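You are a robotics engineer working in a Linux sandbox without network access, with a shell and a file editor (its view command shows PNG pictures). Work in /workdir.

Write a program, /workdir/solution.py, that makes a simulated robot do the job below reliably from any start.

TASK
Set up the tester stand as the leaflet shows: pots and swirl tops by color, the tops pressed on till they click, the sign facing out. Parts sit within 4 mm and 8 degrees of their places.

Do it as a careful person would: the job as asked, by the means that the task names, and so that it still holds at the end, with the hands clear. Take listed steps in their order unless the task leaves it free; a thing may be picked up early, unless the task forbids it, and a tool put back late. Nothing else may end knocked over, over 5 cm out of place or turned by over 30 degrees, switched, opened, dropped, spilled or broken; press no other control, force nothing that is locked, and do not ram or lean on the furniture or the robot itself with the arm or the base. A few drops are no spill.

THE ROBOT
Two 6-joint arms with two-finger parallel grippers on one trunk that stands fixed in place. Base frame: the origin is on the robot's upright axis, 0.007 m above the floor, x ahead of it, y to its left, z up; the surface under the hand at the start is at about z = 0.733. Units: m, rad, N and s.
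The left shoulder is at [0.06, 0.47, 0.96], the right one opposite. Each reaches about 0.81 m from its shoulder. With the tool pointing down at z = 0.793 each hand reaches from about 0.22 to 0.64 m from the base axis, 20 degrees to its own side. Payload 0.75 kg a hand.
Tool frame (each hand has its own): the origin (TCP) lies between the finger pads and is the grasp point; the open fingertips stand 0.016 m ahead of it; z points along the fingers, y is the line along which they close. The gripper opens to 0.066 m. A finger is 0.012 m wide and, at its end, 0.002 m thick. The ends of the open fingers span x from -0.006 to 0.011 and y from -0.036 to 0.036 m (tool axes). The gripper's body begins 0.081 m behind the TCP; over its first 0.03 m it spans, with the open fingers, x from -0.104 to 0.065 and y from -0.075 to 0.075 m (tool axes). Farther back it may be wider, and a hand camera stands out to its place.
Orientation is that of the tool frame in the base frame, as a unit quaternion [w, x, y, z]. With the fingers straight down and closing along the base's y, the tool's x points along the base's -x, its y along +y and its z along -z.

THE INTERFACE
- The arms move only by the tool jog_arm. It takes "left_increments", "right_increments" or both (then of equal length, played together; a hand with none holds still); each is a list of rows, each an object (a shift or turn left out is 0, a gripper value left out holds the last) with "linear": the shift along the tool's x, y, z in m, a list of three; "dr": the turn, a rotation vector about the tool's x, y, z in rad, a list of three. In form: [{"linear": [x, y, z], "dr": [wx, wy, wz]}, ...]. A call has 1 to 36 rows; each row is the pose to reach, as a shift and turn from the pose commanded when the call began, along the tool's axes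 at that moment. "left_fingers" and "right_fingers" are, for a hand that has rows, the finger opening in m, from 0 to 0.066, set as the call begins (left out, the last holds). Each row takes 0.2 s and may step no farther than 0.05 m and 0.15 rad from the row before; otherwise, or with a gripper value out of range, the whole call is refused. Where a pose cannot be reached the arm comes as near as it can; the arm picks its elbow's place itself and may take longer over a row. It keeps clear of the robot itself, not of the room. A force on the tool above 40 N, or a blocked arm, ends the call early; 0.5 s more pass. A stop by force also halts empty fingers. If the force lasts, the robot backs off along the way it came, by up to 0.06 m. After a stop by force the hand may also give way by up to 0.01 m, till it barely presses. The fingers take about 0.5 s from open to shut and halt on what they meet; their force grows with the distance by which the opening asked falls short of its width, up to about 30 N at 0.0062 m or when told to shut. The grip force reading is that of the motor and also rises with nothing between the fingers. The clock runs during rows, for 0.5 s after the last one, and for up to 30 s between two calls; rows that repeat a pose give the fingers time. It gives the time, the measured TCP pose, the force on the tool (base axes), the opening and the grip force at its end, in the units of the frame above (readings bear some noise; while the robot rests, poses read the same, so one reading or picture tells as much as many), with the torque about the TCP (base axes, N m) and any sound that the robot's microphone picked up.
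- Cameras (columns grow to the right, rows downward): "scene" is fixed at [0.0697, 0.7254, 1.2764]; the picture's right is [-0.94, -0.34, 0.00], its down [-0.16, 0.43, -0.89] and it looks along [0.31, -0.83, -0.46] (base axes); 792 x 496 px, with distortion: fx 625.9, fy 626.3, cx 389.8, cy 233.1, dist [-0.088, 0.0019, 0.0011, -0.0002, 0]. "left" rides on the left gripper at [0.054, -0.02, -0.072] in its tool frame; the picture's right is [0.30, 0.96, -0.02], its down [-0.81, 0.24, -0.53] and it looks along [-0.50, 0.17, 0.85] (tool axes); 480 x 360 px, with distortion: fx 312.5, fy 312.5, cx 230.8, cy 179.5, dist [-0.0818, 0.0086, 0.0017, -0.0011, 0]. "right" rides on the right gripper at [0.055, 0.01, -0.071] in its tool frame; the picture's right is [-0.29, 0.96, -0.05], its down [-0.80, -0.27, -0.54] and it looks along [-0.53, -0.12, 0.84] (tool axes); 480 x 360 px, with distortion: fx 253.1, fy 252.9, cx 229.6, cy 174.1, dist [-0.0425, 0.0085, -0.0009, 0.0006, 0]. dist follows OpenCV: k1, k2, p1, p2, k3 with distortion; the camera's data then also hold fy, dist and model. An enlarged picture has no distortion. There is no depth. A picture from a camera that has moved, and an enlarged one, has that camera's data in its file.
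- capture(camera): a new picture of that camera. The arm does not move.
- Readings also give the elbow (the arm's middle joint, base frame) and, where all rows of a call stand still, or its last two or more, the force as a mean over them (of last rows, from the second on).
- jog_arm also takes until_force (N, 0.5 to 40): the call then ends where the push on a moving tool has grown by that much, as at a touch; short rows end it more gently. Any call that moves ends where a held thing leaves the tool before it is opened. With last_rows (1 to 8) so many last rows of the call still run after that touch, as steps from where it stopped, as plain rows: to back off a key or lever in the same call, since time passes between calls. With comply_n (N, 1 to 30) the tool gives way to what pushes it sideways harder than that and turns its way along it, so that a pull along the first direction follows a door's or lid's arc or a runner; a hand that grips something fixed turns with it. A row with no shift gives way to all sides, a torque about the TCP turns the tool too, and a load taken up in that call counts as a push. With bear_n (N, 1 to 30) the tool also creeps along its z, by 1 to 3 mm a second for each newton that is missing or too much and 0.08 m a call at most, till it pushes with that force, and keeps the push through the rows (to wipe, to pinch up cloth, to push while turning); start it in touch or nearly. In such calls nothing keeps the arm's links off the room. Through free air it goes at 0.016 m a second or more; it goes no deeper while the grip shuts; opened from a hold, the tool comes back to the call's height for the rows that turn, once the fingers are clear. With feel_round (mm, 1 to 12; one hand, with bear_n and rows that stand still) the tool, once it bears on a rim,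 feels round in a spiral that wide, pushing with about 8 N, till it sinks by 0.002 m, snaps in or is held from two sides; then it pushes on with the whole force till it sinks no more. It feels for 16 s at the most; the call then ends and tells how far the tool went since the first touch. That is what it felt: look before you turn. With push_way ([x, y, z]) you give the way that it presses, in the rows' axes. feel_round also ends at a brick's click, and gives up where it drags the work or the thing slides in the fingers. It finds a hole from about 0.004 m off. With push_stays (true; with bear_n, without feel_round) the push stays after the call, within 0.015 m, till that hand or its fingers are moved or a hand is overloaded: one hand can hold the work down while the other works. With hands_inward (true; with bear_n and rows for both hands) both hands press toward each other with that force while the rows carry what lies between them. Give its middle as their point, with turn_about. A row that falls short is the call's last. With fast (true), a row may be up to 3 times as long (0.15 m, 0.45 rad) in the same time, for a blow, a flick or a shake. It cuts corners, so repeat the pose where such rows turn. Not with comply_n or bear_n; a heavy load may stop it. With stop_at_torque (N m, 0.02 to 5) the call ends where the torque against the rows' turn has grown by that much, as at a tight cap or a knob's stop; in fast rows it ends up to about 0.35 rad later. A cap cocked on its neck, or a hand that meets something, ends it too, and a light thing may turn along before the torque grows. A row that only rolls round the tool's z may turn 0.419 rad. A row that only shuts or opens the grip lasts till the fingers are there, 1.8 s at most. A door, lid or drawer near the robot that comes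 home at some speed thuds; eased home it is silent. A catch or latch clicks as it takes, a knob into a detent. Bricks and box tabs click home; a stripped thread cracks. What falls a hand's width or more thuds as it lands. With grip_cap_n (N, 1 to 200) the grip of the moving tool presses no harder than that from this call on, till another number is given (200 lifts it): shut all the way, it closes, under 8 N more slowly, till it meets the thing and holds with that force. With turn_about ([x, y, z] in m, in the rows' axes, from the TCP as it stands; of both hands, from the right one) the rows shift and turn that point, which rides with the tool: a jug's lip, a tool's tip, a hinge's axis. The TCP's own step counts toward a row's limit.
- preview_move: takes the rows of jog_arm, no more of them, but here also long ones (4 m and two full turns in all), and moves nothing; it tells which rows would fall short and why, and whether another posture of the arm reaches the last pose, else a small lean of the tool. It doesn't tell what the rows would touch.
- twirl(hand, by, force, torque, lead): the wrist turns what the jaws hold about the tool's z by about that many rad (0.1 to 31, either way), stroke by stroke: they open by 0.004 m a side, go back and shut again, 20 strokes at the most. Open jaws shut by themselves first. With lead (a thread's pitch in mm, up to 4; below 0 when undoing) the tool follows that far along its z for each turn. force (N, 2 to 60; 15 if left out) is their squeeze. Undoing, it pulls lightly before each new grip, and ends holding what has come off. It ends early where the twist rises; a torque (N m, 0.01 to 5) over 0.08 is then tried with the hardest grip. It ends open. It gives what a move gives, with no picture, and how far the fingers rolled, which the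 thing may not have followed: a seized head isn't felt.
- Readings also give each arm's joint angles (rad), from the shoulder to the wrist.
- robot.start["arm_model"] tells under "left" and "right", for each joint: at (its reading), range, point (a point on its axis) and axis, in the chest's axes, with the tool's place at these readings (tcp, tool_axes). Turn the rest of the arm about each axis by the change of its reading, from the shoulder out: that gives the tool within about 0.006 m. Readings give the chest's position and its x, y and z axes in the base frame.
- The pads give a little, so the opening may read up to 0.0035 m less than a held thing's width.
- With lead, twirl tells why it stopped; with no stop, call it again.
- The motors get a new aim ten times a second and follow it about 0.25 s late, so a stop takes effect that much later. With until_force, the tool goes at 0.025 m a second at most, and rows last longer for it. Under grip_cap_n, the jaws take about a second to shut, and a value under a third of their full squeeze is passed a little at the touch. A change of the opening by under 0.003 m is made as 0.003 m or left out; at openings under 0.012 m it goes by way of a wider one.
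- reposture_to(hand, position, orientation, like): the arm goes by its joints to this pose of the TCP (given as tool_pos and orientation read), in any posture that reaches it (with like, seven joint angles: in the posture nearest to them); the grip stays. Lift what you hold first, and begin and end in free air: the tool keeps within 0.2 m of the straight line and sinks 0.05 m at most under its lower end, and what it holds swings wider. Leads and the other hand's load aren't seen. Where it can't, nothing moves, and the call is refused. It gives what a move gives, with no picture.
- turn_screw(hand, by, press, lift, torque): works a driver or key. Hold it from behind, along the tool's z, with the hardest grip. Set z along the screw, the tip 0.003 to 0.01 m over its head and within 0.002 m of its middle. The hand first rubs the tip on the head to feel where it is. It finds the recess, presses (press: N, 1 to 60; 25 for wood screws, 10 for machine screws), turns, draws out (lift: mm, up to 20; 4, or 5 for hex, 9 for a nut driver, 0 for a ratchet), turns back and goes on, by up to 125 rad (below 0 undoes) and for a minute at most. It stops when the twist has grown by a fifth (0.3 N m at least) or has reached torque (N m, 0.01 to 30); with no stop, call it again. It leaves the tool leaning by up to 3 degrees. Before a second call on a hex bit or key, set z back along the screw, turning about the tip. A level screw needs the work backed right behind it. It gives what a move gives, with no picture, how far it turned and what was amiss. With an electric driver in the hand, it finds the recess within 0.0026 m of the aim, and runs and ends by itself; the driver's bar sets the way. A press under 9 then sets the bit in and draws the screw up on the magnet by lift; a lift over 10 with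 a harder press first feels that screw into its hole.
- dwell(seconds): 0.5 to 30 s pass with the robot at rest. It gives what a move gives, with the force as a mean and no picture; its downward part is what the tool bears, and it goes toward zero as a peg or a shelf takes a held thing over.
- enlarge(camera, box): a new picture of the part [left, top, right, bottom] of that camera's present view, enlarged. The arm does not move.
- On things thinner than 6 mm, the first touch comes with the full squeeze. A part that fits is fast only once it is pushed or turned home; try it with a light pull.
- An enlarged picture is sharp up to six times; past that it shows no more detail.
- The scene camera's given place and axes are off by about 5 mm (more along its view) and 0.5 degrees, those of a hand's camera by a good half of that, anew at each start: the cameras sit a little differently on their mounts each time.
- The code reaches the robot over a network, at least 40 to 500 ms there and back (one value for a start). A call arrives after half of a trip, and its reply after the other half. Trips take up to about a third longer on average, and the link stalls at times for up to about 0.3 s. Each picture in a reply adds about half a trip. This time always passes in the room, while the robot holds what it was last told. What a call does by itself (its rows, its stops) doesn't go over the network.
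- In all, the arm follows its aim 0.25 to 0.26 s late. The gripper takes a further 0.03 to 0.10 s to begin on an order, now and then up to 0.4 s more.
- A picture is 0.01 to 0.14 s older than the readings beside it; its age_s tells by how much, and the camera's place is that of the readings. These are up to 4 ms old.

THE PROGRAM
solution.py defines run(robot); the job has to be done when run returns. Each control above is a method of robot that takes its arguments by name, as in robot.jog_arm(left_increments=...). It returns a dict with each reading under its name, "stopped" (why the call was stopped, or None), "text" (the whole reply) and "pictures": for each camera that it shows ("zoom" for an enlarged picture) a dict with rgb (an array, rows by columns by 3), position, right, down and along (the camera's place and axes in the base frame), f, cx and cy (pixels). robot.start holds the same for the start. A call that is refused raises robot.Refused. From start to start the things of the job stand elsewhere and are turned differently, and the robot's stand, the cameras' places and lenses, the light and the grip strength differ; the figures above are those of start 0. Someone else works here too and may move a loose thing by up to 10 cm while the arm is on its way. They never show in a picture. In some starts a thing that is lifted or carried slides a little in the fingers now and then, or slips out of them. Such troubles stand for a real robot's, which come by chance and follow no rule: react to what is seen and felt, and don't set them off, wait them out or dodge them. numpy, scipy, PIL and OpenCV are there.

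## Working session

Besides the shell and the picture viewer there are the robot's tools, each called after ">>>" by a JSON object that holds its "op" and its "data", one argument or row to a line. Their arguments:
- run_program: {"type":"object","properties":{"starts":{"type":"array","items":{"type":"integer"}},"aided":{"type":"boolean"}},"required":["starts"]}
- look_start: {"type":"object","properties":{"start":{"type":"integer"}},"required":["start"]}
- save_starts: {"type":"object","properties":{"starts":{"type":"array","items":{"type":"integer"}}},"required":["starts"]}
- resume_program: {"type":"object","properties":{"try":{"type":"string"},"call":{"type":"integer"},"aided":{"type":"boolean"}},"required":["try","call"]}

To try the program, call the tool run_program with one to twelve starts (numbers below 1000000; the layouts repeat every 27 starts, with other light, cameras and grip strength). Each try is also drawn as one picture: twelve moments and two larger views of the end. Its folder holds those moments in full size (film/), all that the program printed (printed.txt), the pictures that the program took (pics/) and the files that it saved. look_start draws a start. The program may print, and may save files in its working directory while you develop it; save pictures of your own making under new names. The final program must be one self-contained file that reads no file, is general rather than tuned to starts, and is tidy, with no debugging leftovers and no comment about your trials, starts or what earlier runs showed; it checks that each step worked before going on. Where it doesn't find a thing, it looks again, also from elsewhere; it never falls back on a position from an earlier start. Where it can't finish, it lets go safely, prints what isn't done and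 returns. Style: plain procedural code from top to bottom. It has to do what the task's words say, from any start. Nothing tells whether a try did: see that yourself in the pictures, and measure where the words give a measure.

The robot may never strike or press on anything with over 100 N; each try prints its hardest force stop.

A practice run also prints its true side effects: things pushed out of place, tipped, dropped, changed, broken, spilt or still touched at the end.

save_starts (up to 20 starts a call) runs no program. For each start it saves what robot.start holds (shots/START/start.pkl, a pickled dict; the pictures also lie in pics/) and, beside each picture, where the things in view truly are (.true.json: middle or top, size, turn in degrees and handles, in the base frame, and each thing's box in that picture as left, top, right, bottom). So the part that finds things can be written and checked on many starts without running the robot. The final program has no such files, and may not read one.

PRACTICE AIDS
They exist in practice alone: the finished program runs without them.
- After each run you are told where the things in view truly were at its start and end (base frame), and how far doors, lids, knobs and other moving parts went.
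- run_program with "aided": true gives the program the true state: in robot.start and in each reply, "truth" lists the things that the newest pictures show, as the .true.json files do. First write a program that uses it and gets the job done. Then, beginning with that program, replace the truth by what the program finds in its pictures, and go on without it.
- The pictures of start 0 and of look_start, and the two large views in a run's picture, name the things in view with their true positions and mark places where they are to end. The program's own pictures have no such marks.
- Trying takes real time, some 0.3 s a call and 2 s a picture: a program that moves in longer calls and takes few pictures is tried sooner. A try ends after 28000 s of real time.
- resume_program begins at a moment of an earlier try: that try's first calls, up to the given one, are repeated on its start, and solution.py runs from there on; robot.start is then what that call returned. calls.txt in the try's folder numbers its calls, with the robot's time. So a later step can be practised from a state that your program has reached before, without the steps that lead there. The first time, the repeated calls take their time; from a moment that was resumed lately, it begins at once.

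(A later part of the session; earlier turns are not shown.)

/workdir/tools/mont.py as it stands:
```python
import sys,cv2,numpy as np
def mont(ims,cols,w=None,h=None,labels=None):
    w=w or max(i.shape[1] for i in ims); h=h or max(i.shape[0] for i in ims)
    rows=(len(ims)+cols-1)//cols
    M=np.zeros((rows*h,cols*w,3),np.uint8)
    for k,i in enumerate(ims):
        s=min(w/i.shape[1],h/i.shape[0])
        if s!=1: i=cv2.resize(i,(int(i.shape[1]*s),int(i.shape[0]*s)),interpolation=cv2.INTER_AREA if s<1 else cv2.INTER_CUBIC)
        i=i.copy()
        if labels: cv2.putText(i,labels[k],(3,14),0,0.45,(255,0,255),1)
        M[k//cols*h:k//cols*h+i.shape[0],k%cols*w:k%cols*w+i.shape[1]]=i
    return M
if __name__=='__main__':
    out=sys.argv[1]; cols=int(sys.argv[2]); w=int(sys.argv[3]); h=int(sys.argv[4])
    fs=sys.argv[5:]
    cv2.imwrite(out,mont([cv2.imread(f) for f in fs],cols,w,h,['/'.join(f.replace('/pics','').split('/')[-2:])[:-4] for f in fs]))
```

View /workdir/tmp/m.png

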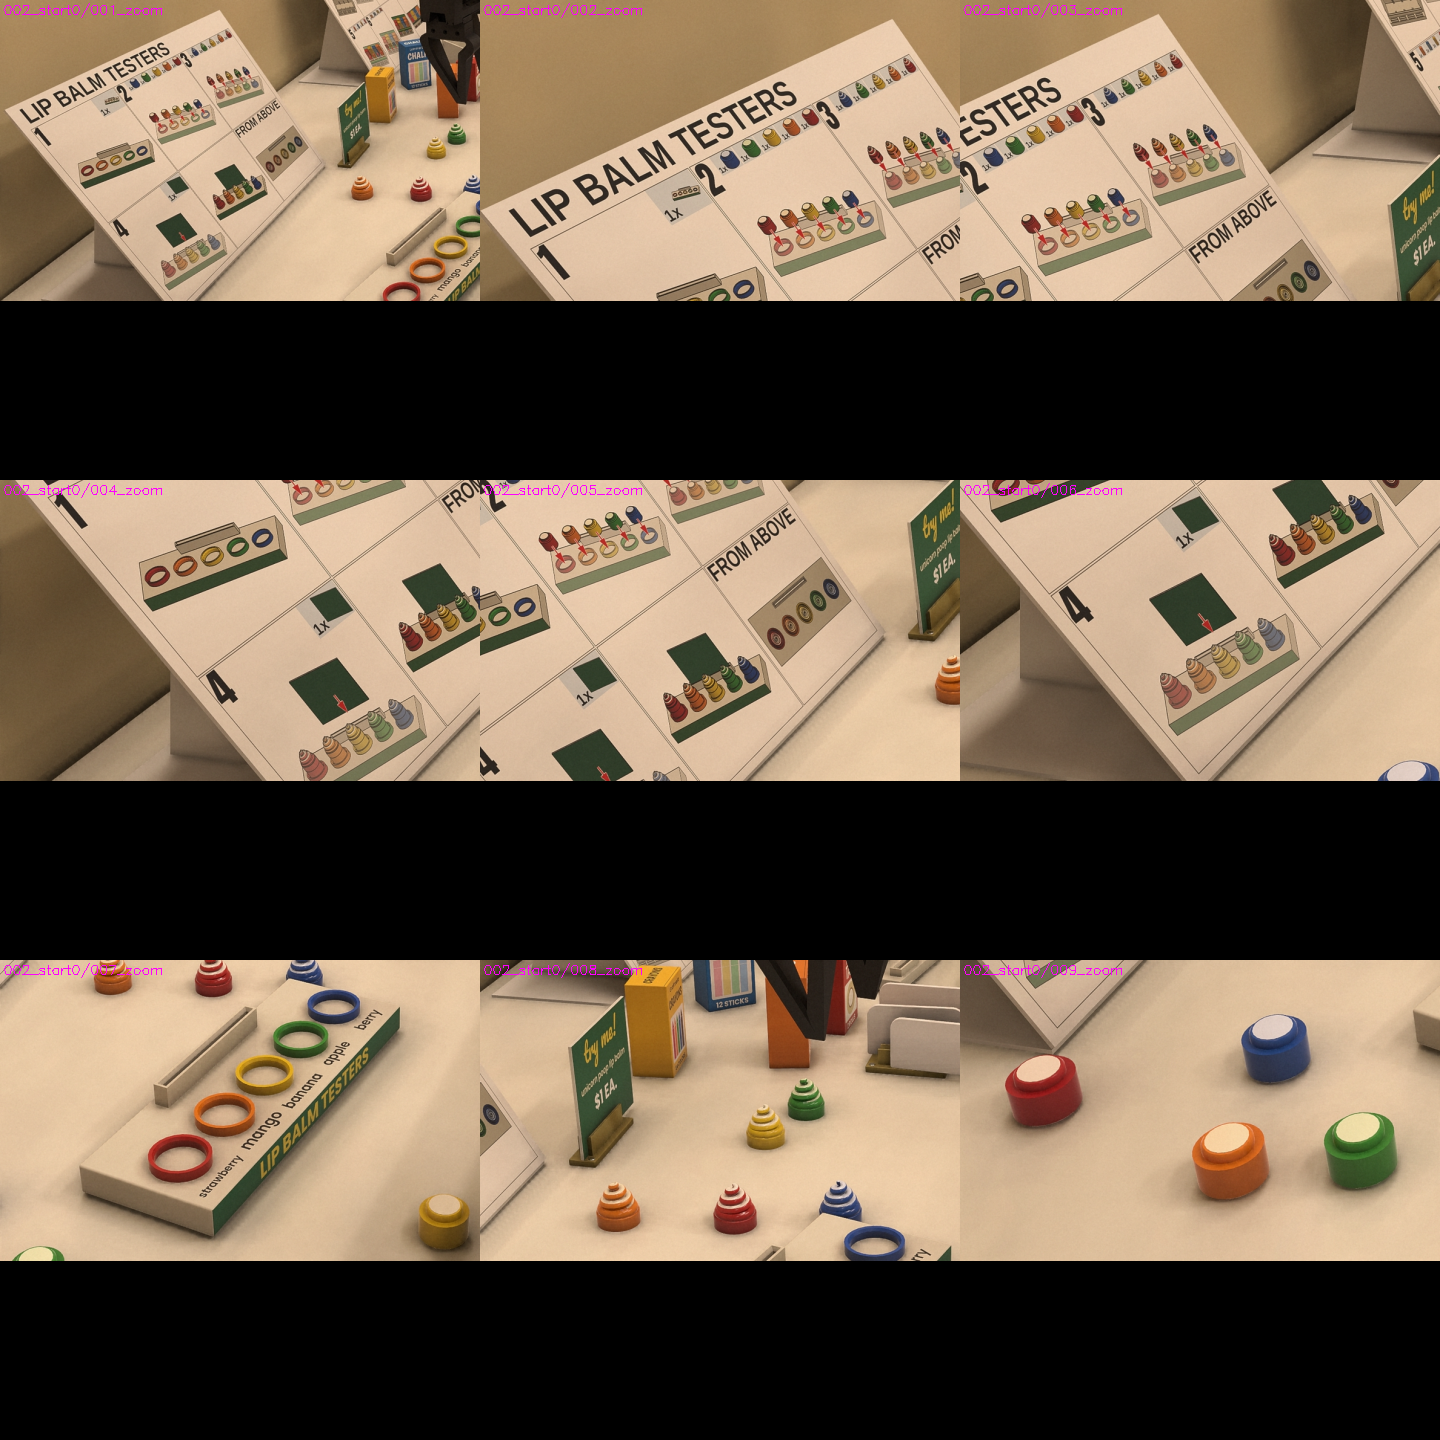

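View /workdir/tmp/m2.png

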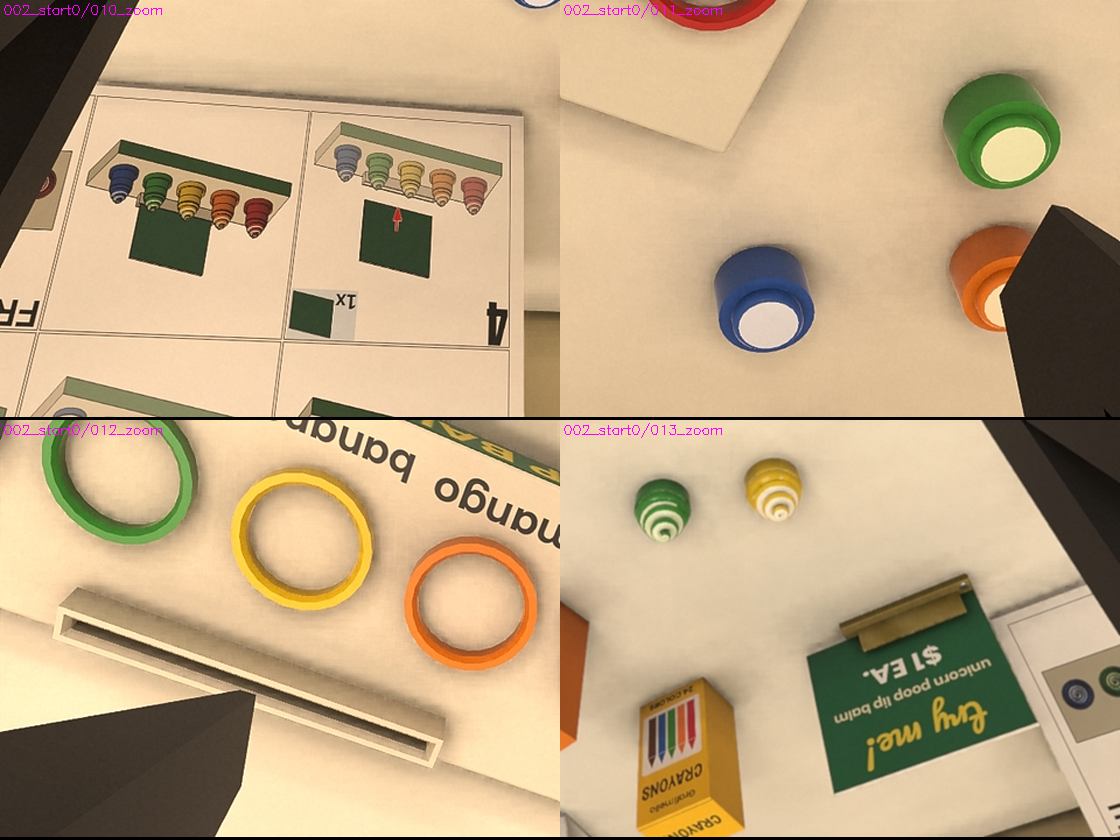

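```bash
cd /workdir; python3 tools/mont.py tmp/m.png 3 600 376 $(for i in 1 2 3 4 5 6 7 8 9 10 11 12; do echo shots/$i/pics/000_scene.png; done); cat > tools/tr.py <<'E'
import json,sys,glob,pickle
for s in sys.argv[1:]:
    T={}
    for f in glob.glob(f'shots/{s}/pics/*.true.json'):
        for t in json.load(open(f))['things']: T[t['name']]=t
    st=pickle.load(open(f'shots/{s}/start.pkl','rb'))
    print('START',s,st['left_tool_pos'],st['right_tool_pos'],'scene',st['pictures']['scene']['position'],[round(st['pictures'][c]['f']) for c in ('scene','left','right')])
    for n in ('tester stand','tester sign'):
        t=T.get(n)
        if t: print('  ',n,t['centre'],t['size'],t['yaw'],t['tilt'],t['foot_top_z'])
    for k in ('tester pot','swirl top'):
        L=[(n,t) for n,t in T.items() if k in n]
        print('  ',k,L[0][1]['size'],' '.join(f"{n[0]}({t['centre'][0]:.2f},{t['centre'][1]:.2f}){'T%d'%t['tilt'] if t['tilt'] else ''}" for n,t in L))
E
python3 tools/tr.py 0 1 2 3 4 5 6 7 8 9 10 11 12 13
```

```text
START 0 [0.3433, 0.0839, 1.0151] [0.3474, -0.2321, 1.0284] scene [0.0697 0.7254 1.2764] [626, 312, 253]
   tester stand [0.409, 0.028, 0.754] [0.285, 0.104, 0.042] -96.0 0 [0.733, 0.775]
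   tester sign [0.685, -0.217, 0.788] [0.114, 0.003, 0.1] -80.0 0 [0.739, 0.838]
   tester pot [0.032, 0.032, 0.024] r(0.62,0.27) o(0.50,0.28) y(0.24,0.12) g(0.45,0.25) b(0.54,0.20)
   swirl top [0.032, 0.032, 0.034] r(0.52,-0.12) o(0.60,-0.09) y(0.56,-0.25) g(0.55,-0.32) b(0.45,-0.15)
START 1 [0.2766, 0.0857, 1.0518] [0.3481, -0.2326, 1.0813] scene [0.2831 0.9196 1.0615] [644, 290, 299]
   tester stand [0.489, 0.054, 0.763] [0.296, 0.109, 0.043] -111.0 0 [0.741, 0.785]
   tester sign [0.673, -0.24, 0.799] [0.118, 0.003, 0.104] -92.0 0 [0.747, 0.851]
   tester pot [0.034, 0.034, 0.025] r(0.68,-0.15) o(0.40,-0.27) y(0.32,0.14) g(0.55,0.29) b(0.43,-0.14)
   swirl top [0.034, 0.034, 0.036] r(0.48,0.31) o(0.62,0.23) y(0.52,-0.23) g(0.45,0.35) b(0.62,-0.10)
START 2 [0.302, 0.1851, 1.0945] [0.3314, -0.1197, 1.0055] scene [-0.2601  0.4155  1.2732] [609, 282, 268]
   tester stand [0.486, 0.054, 0.77] [0.305, 0.112, 0.045] -161.0 0 [0.748, 0.793]
   tester sign [0.69, -0.189, 0.807] [0.122, 0.003, 0.107] -80.0 0 [0.754, 0.861]
   tester pot [0.035, 0.035, 0.025] r(0.56,0.22) o(0.64,-0.11) y(0.45,0.17) g(0.57,-0.21) b(0.35,-0.13)
   swirl top [0.035, 0.035, 0.037] r(0.31,0.26) o(0.41,-0.27) y(0.34,0.18) g(0.47,-0.08) b(0.38,0.28)
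START 3 [0.3498, 0.0438, 1.0068] [0.3689, -0.2593, 1.0569] scene [ 0.2129 -0.8847  1.0517] [575, 300, 263]
   tester stand [0.491, -0.059, 0.758] [0.319, 0.117, 0.047] 17.0 0 [0.734, 0.781]
   tester sign [0.706, -0.296, 0.797] [0.128, 0.003, 0.112] -92.0 1 [0.741, 0.852]
   tester pot [0.036, 0.036, 0.027] r(0.39,-0.33) o(0.50,0.10) y(0.36,-0.22) g(0.58,-0.30) b(0.56,0.27)
   swirl top [0.036, 0.036, 0.038] r(0.59,0.16) o(0.55,-0.20) y(0.34,0.13) g(0.42,0.21) b(0.65,-0.24)
START 4 [0.3395, 0.0986, 1.0418] [0.3646, -0.203, 0.9933] scene [-0.0726  0.9698  1.3758] [614, 262, 304]
   tester stand [0.533, -0.005, 0.77] [0.29, 0.106, 0.043] -84.0 0 [0.749, 0.791]
   tester sign [0.681, -0.236, 0.805] [0.116, 0.003, 0.102] -72.0 0 [0.754, 0.856]
   tester pot [0.033, 0.033, 0.024] r(0.38,-0.28) o(0.49,0.23) y(0.37,-0.17) g(0.42,0.11) b(0.52,-0.29)
   swirl top [0.033, 0.033, 0.035] r(0.50,-0.21) o(0.63,0.17) y(0.62,0.27) g(0.56,-0.35) b(0.41,0.18)
START 5 [0.3485, 0.0559, 1.0121] [0.3293, -0.2579, 1.0403] scene [0.2749 0.7969 1.1131] [630, 284, 273]
   tester stand [0.425, -0.028, 0.752] [0.287, 0.105, 0.042] 5.0 0 [0.731, 0.773]
   tester sign [0.685, -0.34, 0.787] [0.115, 0.003, 0.101] -90.0 1 [0.737, 0.837]
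   tester pot [0.033, 0.033, 0.024] r(0.50,-0.23) o(0.42,0.13) y(0.48,0.16) g(0.60,0.11) b(0.33,0.16)
   swirl top [0.033, 0.033, 0.034] r(0.65,-0.23) o(0.41,-0.15) y(0.43,-0.34) g(0.48,-0.34) b(0.45,0.27)
START 6 [0.3204, 0.1498, 1.0085] [0.3313, -0.1191, 1.012] scene [0.2994 0.8668 1.0825] [621, 294, 274]
   tester stand [0.429, -0.045, 0.768] [0.324, 0.119, 0.048] 156.0 0 [0.744, 0.791]
   tester sign [0.685, -0.317, 0.807] [0.13, 0.003, 0.114] -86.0 1 [0.75, 0.864]
   tester pot [0.037, 0.037, 0.027] r(0.43,-0.28) o(0.38,-0.35) y(0.37,0.17) g(0.28,0.16) b(0.34,-0.26)
   swirl top [0.037, 0.037, 0.039] r(0.40,0.27) o(0.62,-0.27) y(0.48,0.33) g(0.49,-0.23) b(0.53,0.18)
START 7 [0.3299, 0.128, 1.0143] [0.3608, -0.21, 0.9951] scene [-0.2341  0.3739  1.2535] [614, 274, 271]
   tester stand [0.507, -0.071, 0.769] [0.297, 0.109, 0.044] 7.0 0 [0.747, 0.79]
   tester sign [0.739, -0.336, 0.805] [0.119, 0.003, 0.104] -82.0 0 [0.753, 0.857]
   tester pot [0.034, 0.034, 0.025] r(0.57,0.08) o(0.35,0.17) y(0.64,0.33) g(0.45,-0.29) b(0.49,-0.41)
   swirl top [0.034, 0.034, 0.036] r(0.35,0.06) o(0.66,-0.24) y(0.56,-0.21) g(0.50,-0.28) b(0.44,0.02)
START 8 [0.3359, 0.1086, 1.0097] [0.3176, -0.1539, 1.0264] scene [ 0.1652 -0.7032  1.2029] [621, 318, 282]
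   tester stand [0.542, 0.015, 0.766] [0.299, 0.11, 0.044] -2.0 0 [0.744, 0.788]
   tester sign [0.665, -0.245, 0.803] [0.119, 0.003, 0.105] -97.0 0 [0.75, 0.855]
   tester pot [0.034, 0.034, 0.025] r(0.33,0.35) o(0.50,0.33) y(0.61,0.33) g(0.34,-0.07) b(0.48,-0.23)
   swirl top [0.034, 0.034, 0.036] r(0.59,-0.19) o(0.52,0.17) y(0.42,-0.12) g(0.42,-0.18) b(0.59,0.11)
START 9 [0.3938, 0.1365, 0.9664] [0.3325, -0.1181, 0.9974] scene [-0.0361  1.2043  1.239 ] [614, 303, 281]
   tester stand [0.461, 0.071, 0.771] [0.31, 0.114, 0.045] 33.0 0 [0.748, 0.794]
   tester sign [0.641, -0.265, 0.809] [0.124, 0.003, 0.108] -90.0 0 [0.755, 0.863]
   tester pot [0.035, 0.035, 0.026] r(0.53,-0.28) o(0.51,-0.21) y(0.34,-0.16) g(0.34,0.30) b(0.57,0.29)
   swirl top [0.035, 0.035, 0.037] r(0.57,0.43) o(0.41,0.37) y(0.41,0.26) g(0.70,-0.11) b(0.41,-0.20)
START 10 [0.3371, 0.1071, 1.0401] [0.3164, -0.1577, 1.0326] scene [0.4987 1.5153 1.4289] [621, 292, 260]
   tester stand [0.423, -0.075, 0.764] [0.297, 0.109, 0.044] -16.0 0 [0.742, 0.786]
   tester sign [0.597, -0.451, 0.8] [0.119, 0.003, 0.104] -102.0 0 [0.748, 0.852]
   tester pot [0.034, 0.034, 0.025] r(0.36,-0.38) o(0.49,-0.36) y(0.44,0.22) g(0.55,0.07) b(0.56,0.14)
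   swirl top [0.034, 0.034, 0.036] r(0.47,-0.42) o(0.39,-0.27) y(0.53,0.24) g(0.61,0.20) b(0.57,-0.35)
START 11 [0.3615, 0.211, 1.0298] [0.3386, -0.0966, 1.0246] scene [0.1902 0.8982 1.136 ] [639, 288, 270]
   tester stand [0.465, 0.084, 0.758] [0.322, 0.118, 0.047] 136.0 0 [0.734, 0.782]
   tester sign [0.671, -0.273, 0.797] [0.129, 0.003, 0.113] -97.0 0 [0.741, 0.854]
   tester pot [0.037, 0.037, 0.027] r(0.55,-0.31) o(0.45,-0.14) y(0.63,0.34) g(0.54,0.23) b(0.52,0.35)
   swirl top [0.037, 0.037, 0.039] r(0.54,-0.19) o(0.30,-0.16) y(0.56,0.30) g(0.60,-0.23) b(0.71,0.41)
START 12 [0.3386, 0.0998, 1.0077] [0.4499, -0.2869, 0.9959] scene [ 0.3082 -0.958   1.2352] [621, 264, 288]
   tester stand [0.447, 0.029, 0.754] [0.3, 0.11, 0.044] 35.0 0 [0.732, 0.776]
   tester sign [0.73, -0.256, 0.79] [0.12, 0.003, 0.105] -75.0 1 [0.738, 0.843]
   tester pot [0.034, 0.034, 0.025] r(0.57,-0.29) o(0.40,0.20) y(0.50,-0.38) g(0.65,0.11) b(0.29,-0.20)
   swirl top [0.034, 0.034, 0.036] r(0.50,0.22) o(0.46,-0.33) y(0.24,0.17) g(0.31,0.15) b(0.50,-0.23)
START 13 [0.3406, 0.0919, 0.9956] [0.3033, -0.1819, 1.0942] scene [0.2563 0.7883 1.0979] [646, 261, 274]
   tester stand [0.458, -0.106, 0.771] [0.308, 0.113, 0.045] 174.0 0 [0.749, 0.794]
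   tester sign [0.627, -0.368, 0.809] [0.123, 0.003, 0.108] -95.0 0 [0.755, 0.863]
   tester pot [0.035, 0.035, 0.026] r(0.57,-0.26) o(0.64,0.12) y(0.55,0.29) g(0.47,0.28) b(0.31,0.07)
   swirl top [0.035, 0.035, 0.037] r(0.47,-0.23) o(0.30,-0.29) y(0.53,-0.30) g(0.52,0.07) b(0.43,-0.37)
```

View /workdir/tmp/m.png

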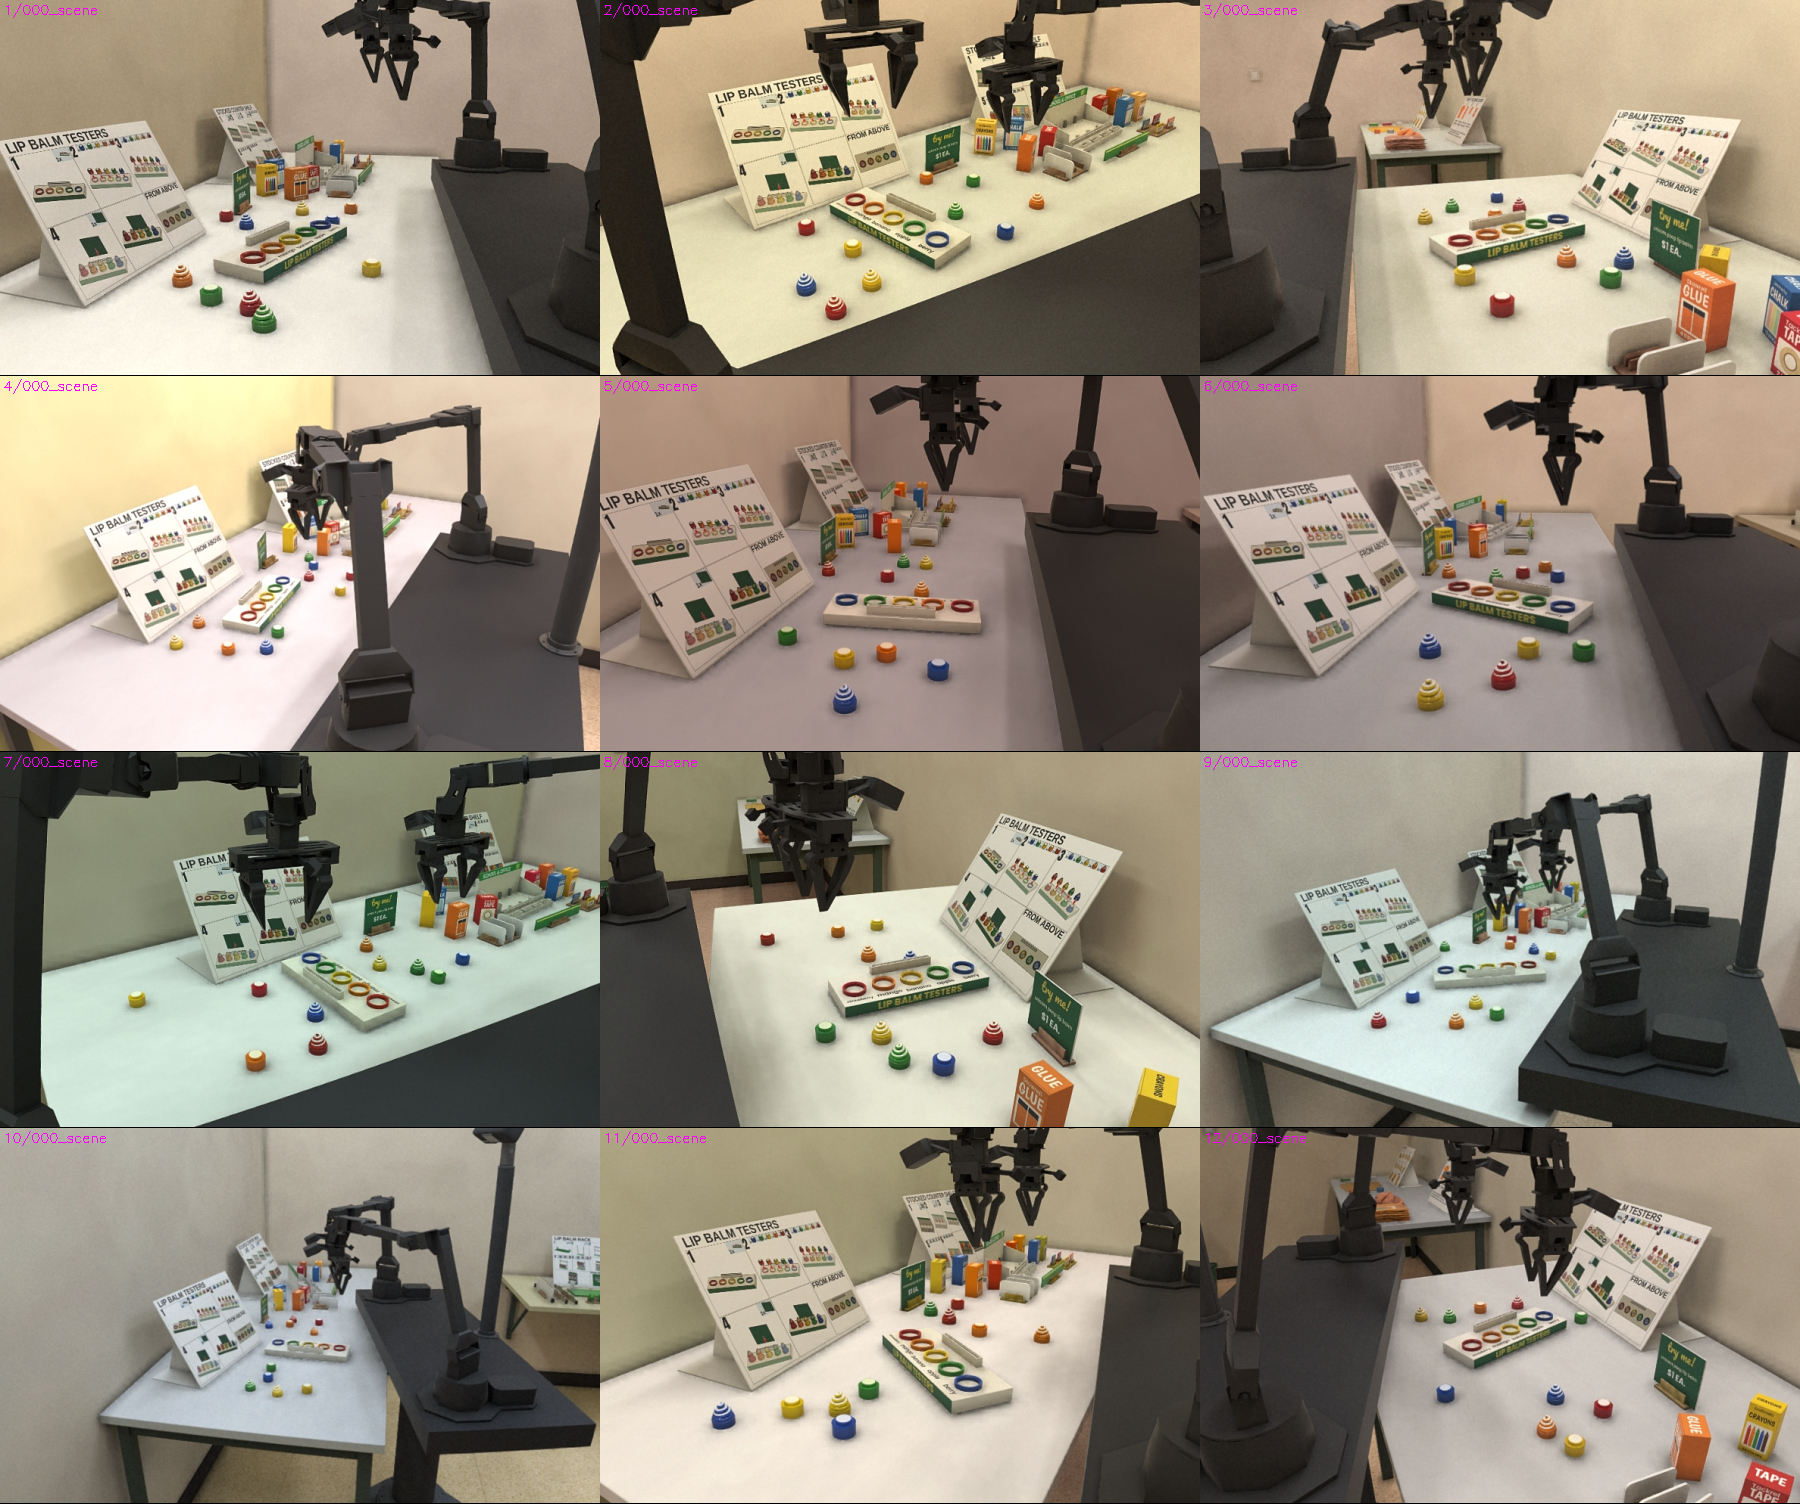

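```bash
cd /workdir
cat > solution.py <<'E'
import numpy as np, pickle, time
from scipy.spatial.transform import Rotation as Ro
def pose(r,h):
    q=r[h+'_orientation']; return np.array(r[h+'_tool_pos']),Ro.from_quat([q[1],q[2],q[3],q[0]]).as_matrix()
def ori(az,tilt,roll=0):
    return Ro.from_euler('z',az).as_matrix()@Ro.from_euler('y',-tilt).as_matrix()@np.diag([-1,1,-1.])@Ro.from_euler('z',roll).as_matrix()
def run(robot):
    s=robot.start
    cmd={h:pose(s,h) for h in('left','right')}
    log=[]
    def go(h,p,R,**k):
        p0,R0=cmd[h]; d=R0.T@(np.array(p)-p0); w=Ro.from_matrix(R0.T@R).as_rotvec()
        n=int(max(np.linalg.norm(d)/0.03,np.linalg.norm(w)/0.12))+1
        rows=[{'linear':list(d*(i+1)/n),'dr':list(w*(i+1)/n)} for i in range(n)]
        t=time.time()
        r=robot.jog_arm(**{h+'_increments':rows},**k)
        cmd[h]=(np.array(p),R)
        pm,Rm=pose(r,h)
        print(h,'t',r['t'],'real %.1f'%(time.time()-t),'err',np.round((pm-p)*1000,1),np.round(np.degrees(Ro.from_matrix(Rm@R.T).as_rotvec()),2),r['stopped'],r[h+'_wrist_force'],list(r.get('pictures',{})))
        return r
    def cap(h):
        t=time.time()
        r=robot.capture(camera=h); log.append((h,r)); print('cap real %.1f'%(time.time()-t))
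        return r
    r=go('left',[0.36,0.08,0.92],ori(-0.9,0.3)); print(r['text']); print({k:v for k,v in r.items() if k not in('pictures','text','truth')})
    r=cap('left'); print(r['text']); print(list(r))
    r=robot.dwell(seconds=1); print(r['text'])
    for p,az,t,ro in [([0.39,0.06,0.86],-0.9,0.3,0),([0.39,0.06,0.86],-0.9,0.6,0),([0.39,0.06,0.86],-0.9,0.0,0),([0.39,0.06,0.88],-0.9,0.2,-0.9),([0.39,0.06,0.88],-0.9,0.2,0.9),([0.43,0.22,0.86],-0.6,0.1,0),([0.451,0.25,0.80],-0.6,0.3,0)]:
        r=go('left',p,ori(az,t,ro)); log.append(('move',r)); cap('left')
    for i in range(6):
        go('left',[0.451+0.001*(i+1),0.25,0.80],ori(-0.6,0.3))
    for i in range(6):
        go('left',[0.457-0.001*(i+1),0.25,0.80],ori(-0.6,0.3))
    print(robot.preview_move(left_increments=[{'linear':[-0.5,0,0]}])['text'])
    robot.enlarge(camera='scene',box=[130,190,400,430])
    pickle.dump((s,log),open('log.pkl','wb'))
E
```

```text
(no output)
```

>>> {"op": "run_program", "data": {
  "starts": [0],
  "aided": true
}}

```text
start 0: the program ran to its end; ended at 28 s after 31 calls; force stops 0; side effects: none; picture: runs/003_start0/film.png
truly, at the start (base frame, m): tester stand middle [0.409, 0.028, 0.754], turned -96.0 degrees; red tester pot middle [0.623, 0.268, 0.745], turned 57.0 degrees; orange tester pot middle [0.504, 0.277, 0.745], turned 157.0 degrees; yellow tester pot middle [0.236, 0.118, 0.745], turned 159.0 degrees; green tester pot middle [0.451, 0.25, 0.745], turned -105.0 degrees; blue tester pot middle [0.535, 0.201, 0.745], turned -68.0 degrees; tester sign middle [0.685, -0.217, 0.788], turned -80.0 degrees; red swirl top middle [0.518, -0.119, 0.75], turned -99.0 degrees; orange swirl top middle [0.602, -0.092, 0.75], turned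 158.0 degrees; yellow swirl top middle [0.557, -0.254, 0.75], turned -119.0 degrees; green swirl top middle [0.548, -0.317, 0.75], turned 118.0 degrees; blue swirl top middle [0.445, -0.151, 0.75], turned -28.0 degrees; shelf divider middle [0.464, -0.429, 0.764], turned -85.0 degrees; shelf divider middle [0.497, -0.458, 0.764], turned -77.0 degrees; glue stick pack middle [0.612, -0.425, 0.778], turned -68.0 degrees; shelf divider middle [0.507, -0.513, 0.764], turned -81.0 degrees
truly, at the end (base frame, m): tester stand middle [0.409, 0.028, 0.754], turned -96.0 degrees; red tester pot middle [0.623, 0.268, 0.745], turned 57.0 degrees; orange tester pot middle [0.504, 0.277, 0.745], turned 157.0 degrees; yellow tester pot middle [0.236, 0.118, 0.745], turned 159.0 degrees; green tester pot middle [0.451, 0.25, 0.745], turned -105.0 degrees; blue tester pot middle [0.535, 0.201, 0.745], turned -68.0 degrees; tester sign middle [0.685, -0.217, 0.788], turned -80.0 degrees; red swirl top middle [0.518, -0.119, 0.75], turned -99.0 degrees; orange swirl top middle [0.602, -0.092, 0.75], turned 158.0 degrees; yellow swirl top middle [0.557, -0.254, 0.75], turned -119.0 degrees; green swirl top middle [0.548, -0.317, 0.75], turned 118.0 degrees; blue swirl top middle [0.445, -0.151, 0.75], turned -28.0 degrees; shelf divider middle [0.464, -0.429, 0.764], turned -85.0 degrees; leaflet middle [0.766, 0.053, 0.857], turned -82.0 degrees; shelf divider middle [0.497, -0.458, 0.764], turned -77.0 degrees; glue stick pack middle [0.612, -0.425, 0.778], turned -68.0 degrees
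t_torque: [0.04, 0.03, 0.0]
left_opening: 0.066
left_grip_force: 0.0
left_joint angles: [0.923, 0.351, 0.0, 1.614, -0.009, 0.888, 0.03]
left_elbow: [0.1558, 0.3432, 1.221]
right_tool_pos: [0.3474, -0.232, 1.0284]
right_orientation: [-0.008, 0.0, 1.0, -0.007]
right_wrist_force: [0.1, 0.7, 0.4]
right_mean force: [0.47, 0.47, -0.1]
right_torque: [0.04, -0.01, -0.04]
right_opening: 0.066
right_grip_force: 0.1
right_joint angles: [0.691, 0.065, 0.0, 1.599, 0.0, 1.501, 0.689]
right_elbow: [0.1211, -0.42, 1.2561]
chest position: [-0.0, -0.0, 0.9601]
chest axes: [[1.0, 0.0, 0.0], [0.0, 1.0, 0.0], [0.0, 0.0, 1.0]]
left t 5.0 real 0.5 err [-5.8  2.2  0.8] [0.27 0.33 0.13] None [-4.1, 2.9, -0.1] []
cap real 0.4
left t 6.5 real 0.8 err [-2.7 -1.5 -5.6] [ 0.53  0.67 -0.02] None [1.7, -3.4, -1.3] []
cap real 0.3
left t 8.3 real 0.8 err [-2.5  0.   1.7] [-0.05 -0.1  -0.39] None [-2.4, 4.2, 0.0] []
cap real 0.3
left t 10.6 real 1.0 err [ 0.6  0.2 -7.6] [ 0.38  0.57 -0.14] None [3.0, -3.6, -0.9] []
cap real 0.5
left t 14.4 real 1.7 err [ 0.9  1.3 -7.7] [0.42 0.54 0.47] None [2.6, -3.6, -1.3] []
cap real 0.3
left t 17.3 real 1.3 err [-0.2 -3.7 -4.3] [ 0.05  0.55 -0.58] None [3.3, -2.8, -1.7] []
cap real 0.5
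left t 18.6 real 0.6 err [ 0.1 -6.6  4.8] [-0.96  0.04  0.13] None [0.1, -0.5, 0.0] []
cap real 0.3
left t 19.4 real 0.4 err [-1.2 -6.6  2.9] [-0.96  0.04  0.13] None [-0.5, -0.2, 0.7] []
left t 20.2 real 0.4 err [-2.1 -5.6  2.3] [-0.82  0.11  0.15] None [-2.1, -0.5, 1.3] []
left t 21.0 real 0.4 err [-3.7 -4.5  1.9] [-0.75  0.33  0.14] None [-1.5, 0.4, 0.5] []
left t 21.7 real 0.4 err [-4.6 -3.5  0.9] [-0.57  0.39 -0.07] None [-3.2, 0.2, 1.0] []
left t 22.5 real 0.4 err [-3.7 -3.6  1.1] [-0.61  0.29 -0.06] None [-3.0, 0.7, 1.5] []
left t 23.3 real 0.6 err [-4.2 -3.2  1.3] [-0.61  0.29 -0.06] None [-3.5, 0.1, -0.3] []
left t 24.0 real 0.4 err [-3.2 -3.2  1.3] [-0.61  0.29 -0.06] None [-2.5, 0.1, 1.1] []
left t 24.8 real 0.3 err [-2.2 -3.2  1.3] [-0.61  0.29 -0.06] None [-2.1, 0.8, 0.6] []
left t 25.6 real 0.4 err [-1.2 -3.2  1.3] [-0.61  0.29 -0.06] None [-0.6, 0.7, 0.6] []
left t 26.3 real 0.4 err [-0.1 -3.6  1.6] [-0.64  0.18 -0.06] None [1.1, 0.0, 1.2] []
left t 27.1 real 0.4 err [ 1.  -3.5  1.3] [-0.8   0.09  0.  ] None [2.1, -0.5, 0.3] []
left t 27.9 real 0.4 err [ 0.5 -2.5 -0.1] [-0.65  0.16 -0.09] None [2.0, -1.1, -0.1] []
left hand would fall short: row 1 (row 1: the arm is stretched; short by 0.285 m and 0.0 rad; no clear posture reaches the last pose from here)
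```

```bash
cd /workdir; sed -n 1,32p runs/003_start0/printed.txt | cut -c1-1200; ls runs/003_start0 runs/003_start0/pics | tr '\n' ' '; python3 tools/mont.py tmp/m.png 3 560 420 $(ls runs/003_start0/pics/*.png | tail -9)
```

```text
left t 2.2 real 1.0 err [-1.2 -2.2 -4.8] [0.56 0.46 0.3 ] None [3.8, -3.6, 0.0] []
t: 2.2
left_tool_pos: [0.3588, 0.0778, 0.9152]
left_orientation: [0.129, 0.428, 0.892, -0.062]
left_wrist_force: [3.8, -3.6, 0.0]
left_torque: [0.02, 0.01, 0.05]
left_opening: 0.066
left_grip_force: 0.0
left_joint angles: [0.923, 0.353, 0.0, 1.611, -0.01, 0.894, 0.031]
left_elbow: [0.1558, 0.3432, 1.221]
right_tool_pos: [0.3474, -0.232, 1.0284]
right_orientation: [-0.008, 0.0, 1.0, -0.007]
right_wrist_force: [-0.6, 1.0, 0.1]
right_torque: [-0.01, -0.06, -0.04]
right_opening: 0.066
right_grip_force: 0.0
right_joint angles: [0.691, 0.065, 0.0, 1.599, 0.0, 1.501, 0.689]
right_elbow: [0.1211, -0.42, 1.2561]
left joints allow a turn about the tool's z of: [2.967, -2.967]
chest position: [-0.0, -0.0, 0.9601]
chest axes: [[1.0, 0.0, 0.0], [0.0, 1.0, 0.0], [0.0, 0.0, 1.0]]
{'stopped': None, 't': 2.2, 'left_tool_pos': [0.3588, 0.0778, 0.9152], 'left_orientation': [0.129, 0.428, 0.892, -0.062], 'left_wrist_force': [3.8, -3.6, 0.0], 'left_torque': [0.02, 0.01, 0.05], 'left_opening': 0.066, 'left_grip_force': 0.0, 'left_joint angles': [0.923, 0.353, 0.0, 1.611, -0.01, 0.894, 0.031], 'left_elbow': [0.1558, 0.3432, 1.221], 'right_tool_pos': [0.3474, -0.232, 1.0284], 'right_orientation': [-0.008, 0.0, 1.0, -0.007], 'right_wrist_force': [-0.6, 1.0, 0.1], 'right_torque': [-0.01, -0.06, -0.04], 'right_opening': 0.066, 'right_grip_force': 0.0, 'right_joint angles': [0.691, 0.065, 0.0, 1.599, 0.0, 1.501, 0.689], 'right_elbow': [0.1211, -0.42, 1.2561], "left joints allow a turn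 about the tool's z of": [2.967, -2.967], 'chest position': [-0.0, -0.0, 0.9601], 'chest axes': [[1.0, 0.0, 0.0], [0.0, 1.0, 0.0], [0.0, 0.0, 1.0]]}
cap real 0.4
taken
['stopped', 'text', 'taken', 'truth', 'pictures']
t: 3.8
left_tool_pos: [0.3585, 0.078, 0.9148]
left_orientation: [0.129, 0.429, 0.892, -0.062]
left_wrist_force: [2.1, -4.5, -0.2]
left_mean force: [2.54, -3.74, -0.33]
left_torque: [0.04, 0.03, 0.0]
left_opening: 0.066
runs/003_start0: calls.txt film film.png log.pkl pics printed.txt solution.py  runs/003_start0/pics: 000_left.json 000_left.png 000_right.json 000_right.png 000_scene.json 000_scene.png 002_left.json 002_left.png 005_left.json 005_left.png 008_left.json 008_left.png 010_left.json 010_left.png 013_left.json 013_left.png 015_left.json 015_left.png 018_left.json 018_left.png 020_left.json 020_left.png 036_zoom.json 036_zoom.png 
```

View /workdir/tmp/m.png

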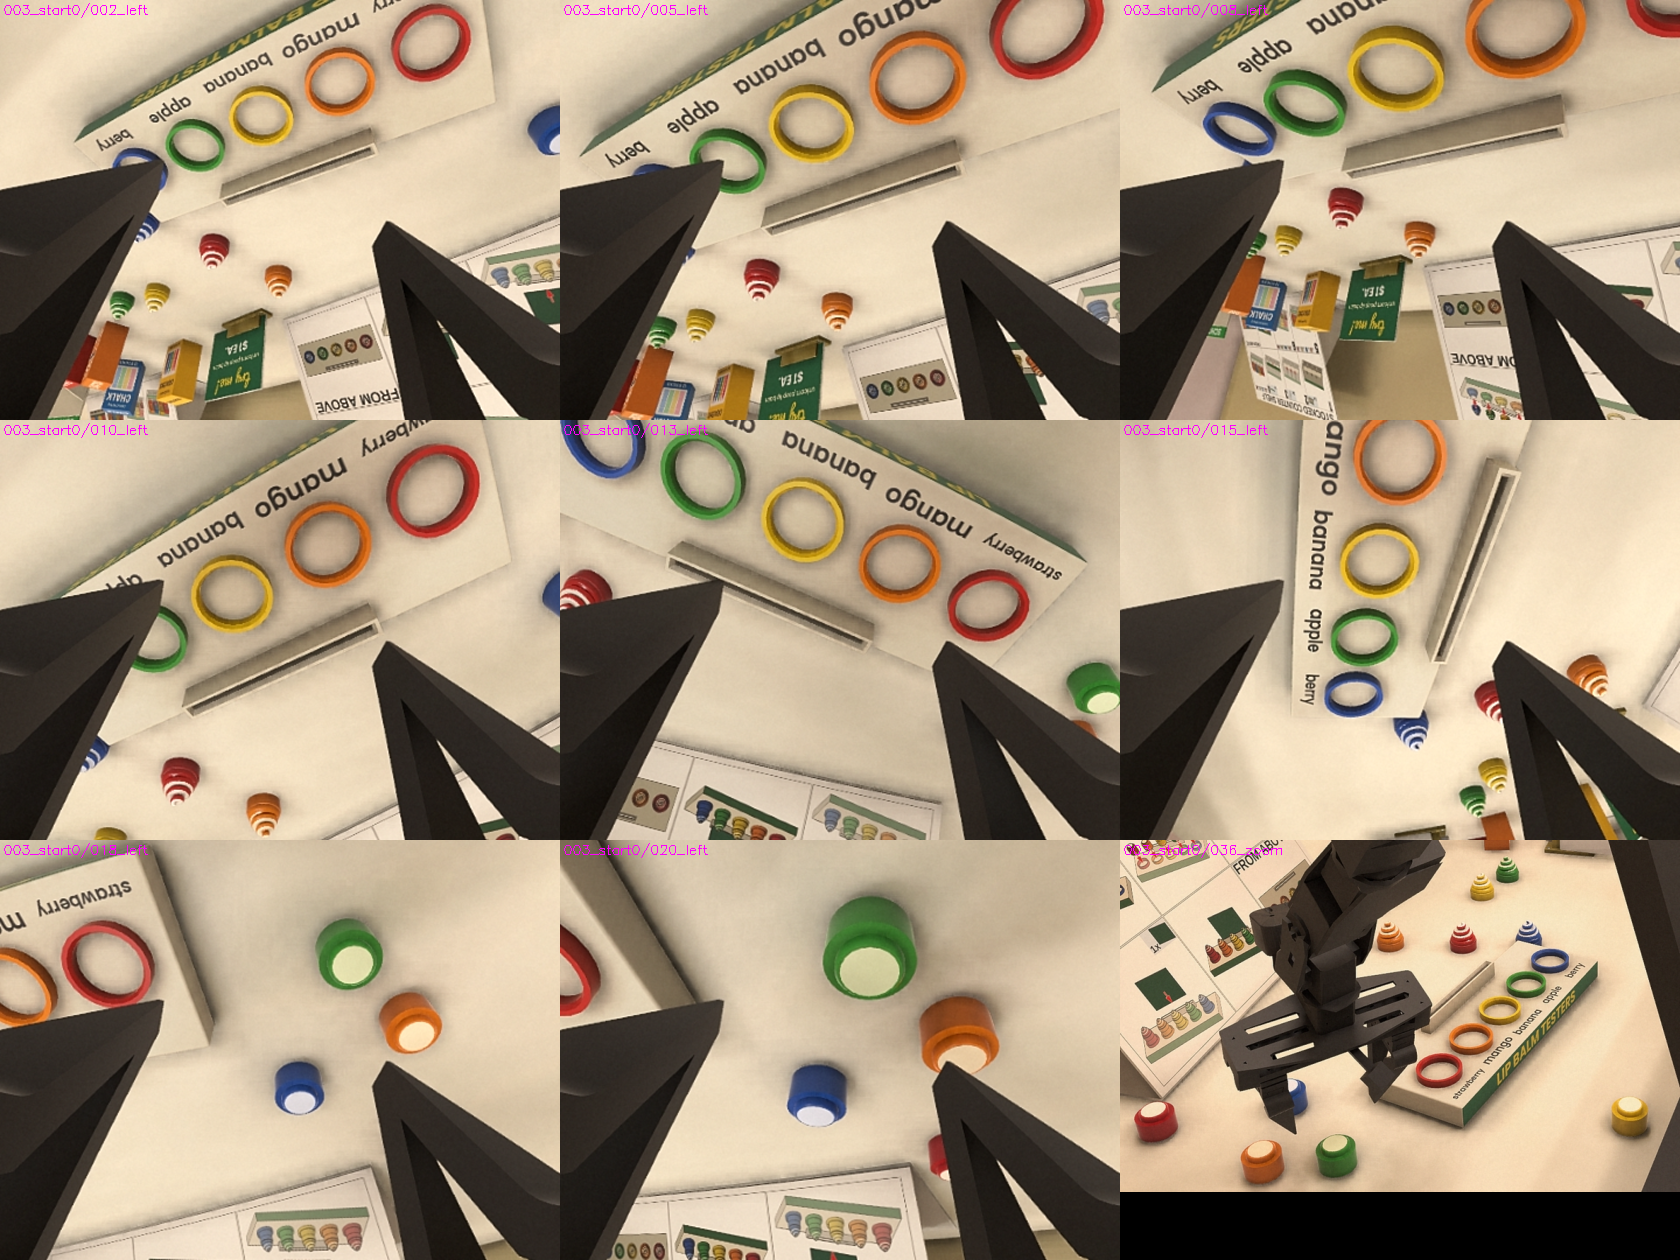

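```bash
cd /workdir; cat > tools/kin.py <<'E'
import numpy as np, pickle, time
from scipy.spatial.transform import Rotation as Ro
def rot(w): return Ro.from_rotvec(w).as_matrix()
def rvec(R): return Ro.from_matrix(R).as_rotvec()
def pose(r,h):
    q=r[h+'_orientation']; return np.array(r[h+'_tool_pos']),Ro.from_quat([q[1],q[2],q[3],q[0]]).as_matrix()
def ori(az,tilt,roll=0):
    return rot([0,0,az])@rot([0,-tilt,0])@np.diag([-1,1,-1.])@rot([0,0,roll])
IDX=[0,1,3,4,5,6]
def arm_model(s,h):
    m=s['arm_model'][h]; c=np.array(s['chest position'])
    ax=np.array(m['axis'])[IDX]; ax/=np.linalg.norm(ax,axis=1)[:,None]
    U,_,V=np.linalg.svd(np.array(m['tool_axes']).T)
    R0=U@V
    Rm=pose(s,h)[1]
    if np.linalg.norm(R0.T-Rm)<np.linalg.norm(R0-Rm): R0=R0.T
    return dict(q0=np.array(m['at'])[IDX],pt=np.array(m['point'])[IDX]+c,ax=ax,tcp=np.array(m['tcp'])+c,R0=R0,rng=np.array(m['range'])[IDX])
def fk(M,q,full=False):
    R=np.eye(3); t=np.zeros(3); P=[];A=[]
    for i in range(6):
        P.append(R@M['pt'][i]+t);A.append(R@M['ax'][i])
        Ri=rot(M['ax'][i]*(q[i]-M['q0'][i]))
        t=t+R@(M['pt'][i]-Ri@M['pt'][i]); R=R@Ri
    p=R@M['tcp']+t; Rt=R@M['R0']
    if full:
        P=np.array(P);A=np.array(A)
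        return p,Rt,np.vstack([np.cross(A,p-P).T,A.T]),P,A
    return p,Rt
def ik(M,p,R,q):
    q=np.array(q,float)
    for i in range(60):
        p0,R0,J,_,_=fk(M,q,True)
        e=np.r_[p-p0,rvec(R@R0.T)]
        if np.abs(e).max()<1e-7:break
        d=np.linalg.solve(J.T@J+1e-6*np.eye(6),J.T@e)
        q+=d*min(1,0.3/np.abs(d).max())
    return q
def joints(r,h): return np.array(r[h+'_joint angles'])[IDX]
E
cat tools/kin.py > solution.py; cat >> solution.py <<'E'
def run(robot):
    s=robot.start
    M={h:arm_model(s,h) for h in('left','right')}
    cmd={h:pose(s,h) for h in('left','right')}
    qc={h:ik(M[h],*cmd[h],joints(s,h)) for h in cmd}
    log=[]
    def go(h,p,R,hold=0,**k):
        p0,R0=cmd[h]; d=R0.T@(np.array(p)-p0); w=rvec(R0.T@R)
        n=int(max(np.linalg.norm(d)/0.03,np.linalg.norm(w)/0.12))+1
        rows=[{'linear':list(d*(i+1)/n),'dr':list(w*(i+1)/n)} for i in range(n)]
        rows+=rows[-1:]*hold
        r=robot.jog_arm(**{h+'_increments':rows},**k)
        cmd[h]=(np.array(p),R); qc[h]=ik(M[h],np.array(p),R,joints(r,h))
        log.append(('move',h,qc[h].copy(),r))
        return r
    def cap(h):
        d=robot.dwell(seconds=0.5); log.append(('dwell',h,qc[h].copy(),d))
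        r=robot.capture(camera=h); log.append(('cap',h,d,r))
    rng=np.random.default_rng(0)
    T={t['name']:t for t in s['truth']}
    c=np.array(T['tester stand']['centre'])
    for h,sg in(('left',1),('right',-1)):
        o='right' if h=='left' else 'left'
        go(o,[0.33,-sg*0.42,1.0],ori(0,0))
        go(h,[0.42,sg*0.1,0.92],ori(-sg*0.8,0.35),hold=3)
        if h=='left':
            q0=qc[h].copy()
            for j in range(6):
                for a in list(np.arange(1,9)*0.005)+list(0.04-np.arange(1,11)*0.005)+[0]:
                    q=q0.copy(); q[j]+=a*(1 if j<3 else 1.5)
                    go(h,*fk(M[h],q)); 
                log.append(('sep',h,j,None))
        n=0
        while n<26:
            p=np.array([rng.uniform(0.25,0.58),sg*rng.uniform(-0.08,0.33),rng.uniform(0.86,1.0)])
            sh=M[h]['pt'][1]; az=np.arctan2(p[1]-sh[1],p[0]-sh[0])
            R=ori(az,rng.uniform(-0.4,0.7),rng.uniform(-1.2,1.2) if n%2 else 0)
            if np.linalg.norm(p-0.2*R[:,2]-sh)>0.59: continue
            al=R@np.array([-0.5,0,0.85]); hit=p+al*(0.74-p[2])/al[2]
            if np.linalg.norm(hit[:2]-c[:2])>0.2: continue
            go(h,p,R); cap(h); n+=1
    pickle.dump((s,log),open('log.pkl','wb'))
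    go('right',[0.33,-0.42,1.0],ori(0,0))
    pic=s['pictures']['scene']
    for n in('orange tester pot','red swirl top','tester sign'):
        if n in T:
            d=np.array(T[n]['centre'])-pic['position']; z=d@pic['along']; u=d@pic['right']/z*pic['f']+pic['cx']; v=d@pic['down']/z*pic['f']+pic['cy']
            robot.enlarge(camera='scene',box=[int(u-66),int(v-41),int(u+66),int(v+41)])
E
```

```text
(no output)
```

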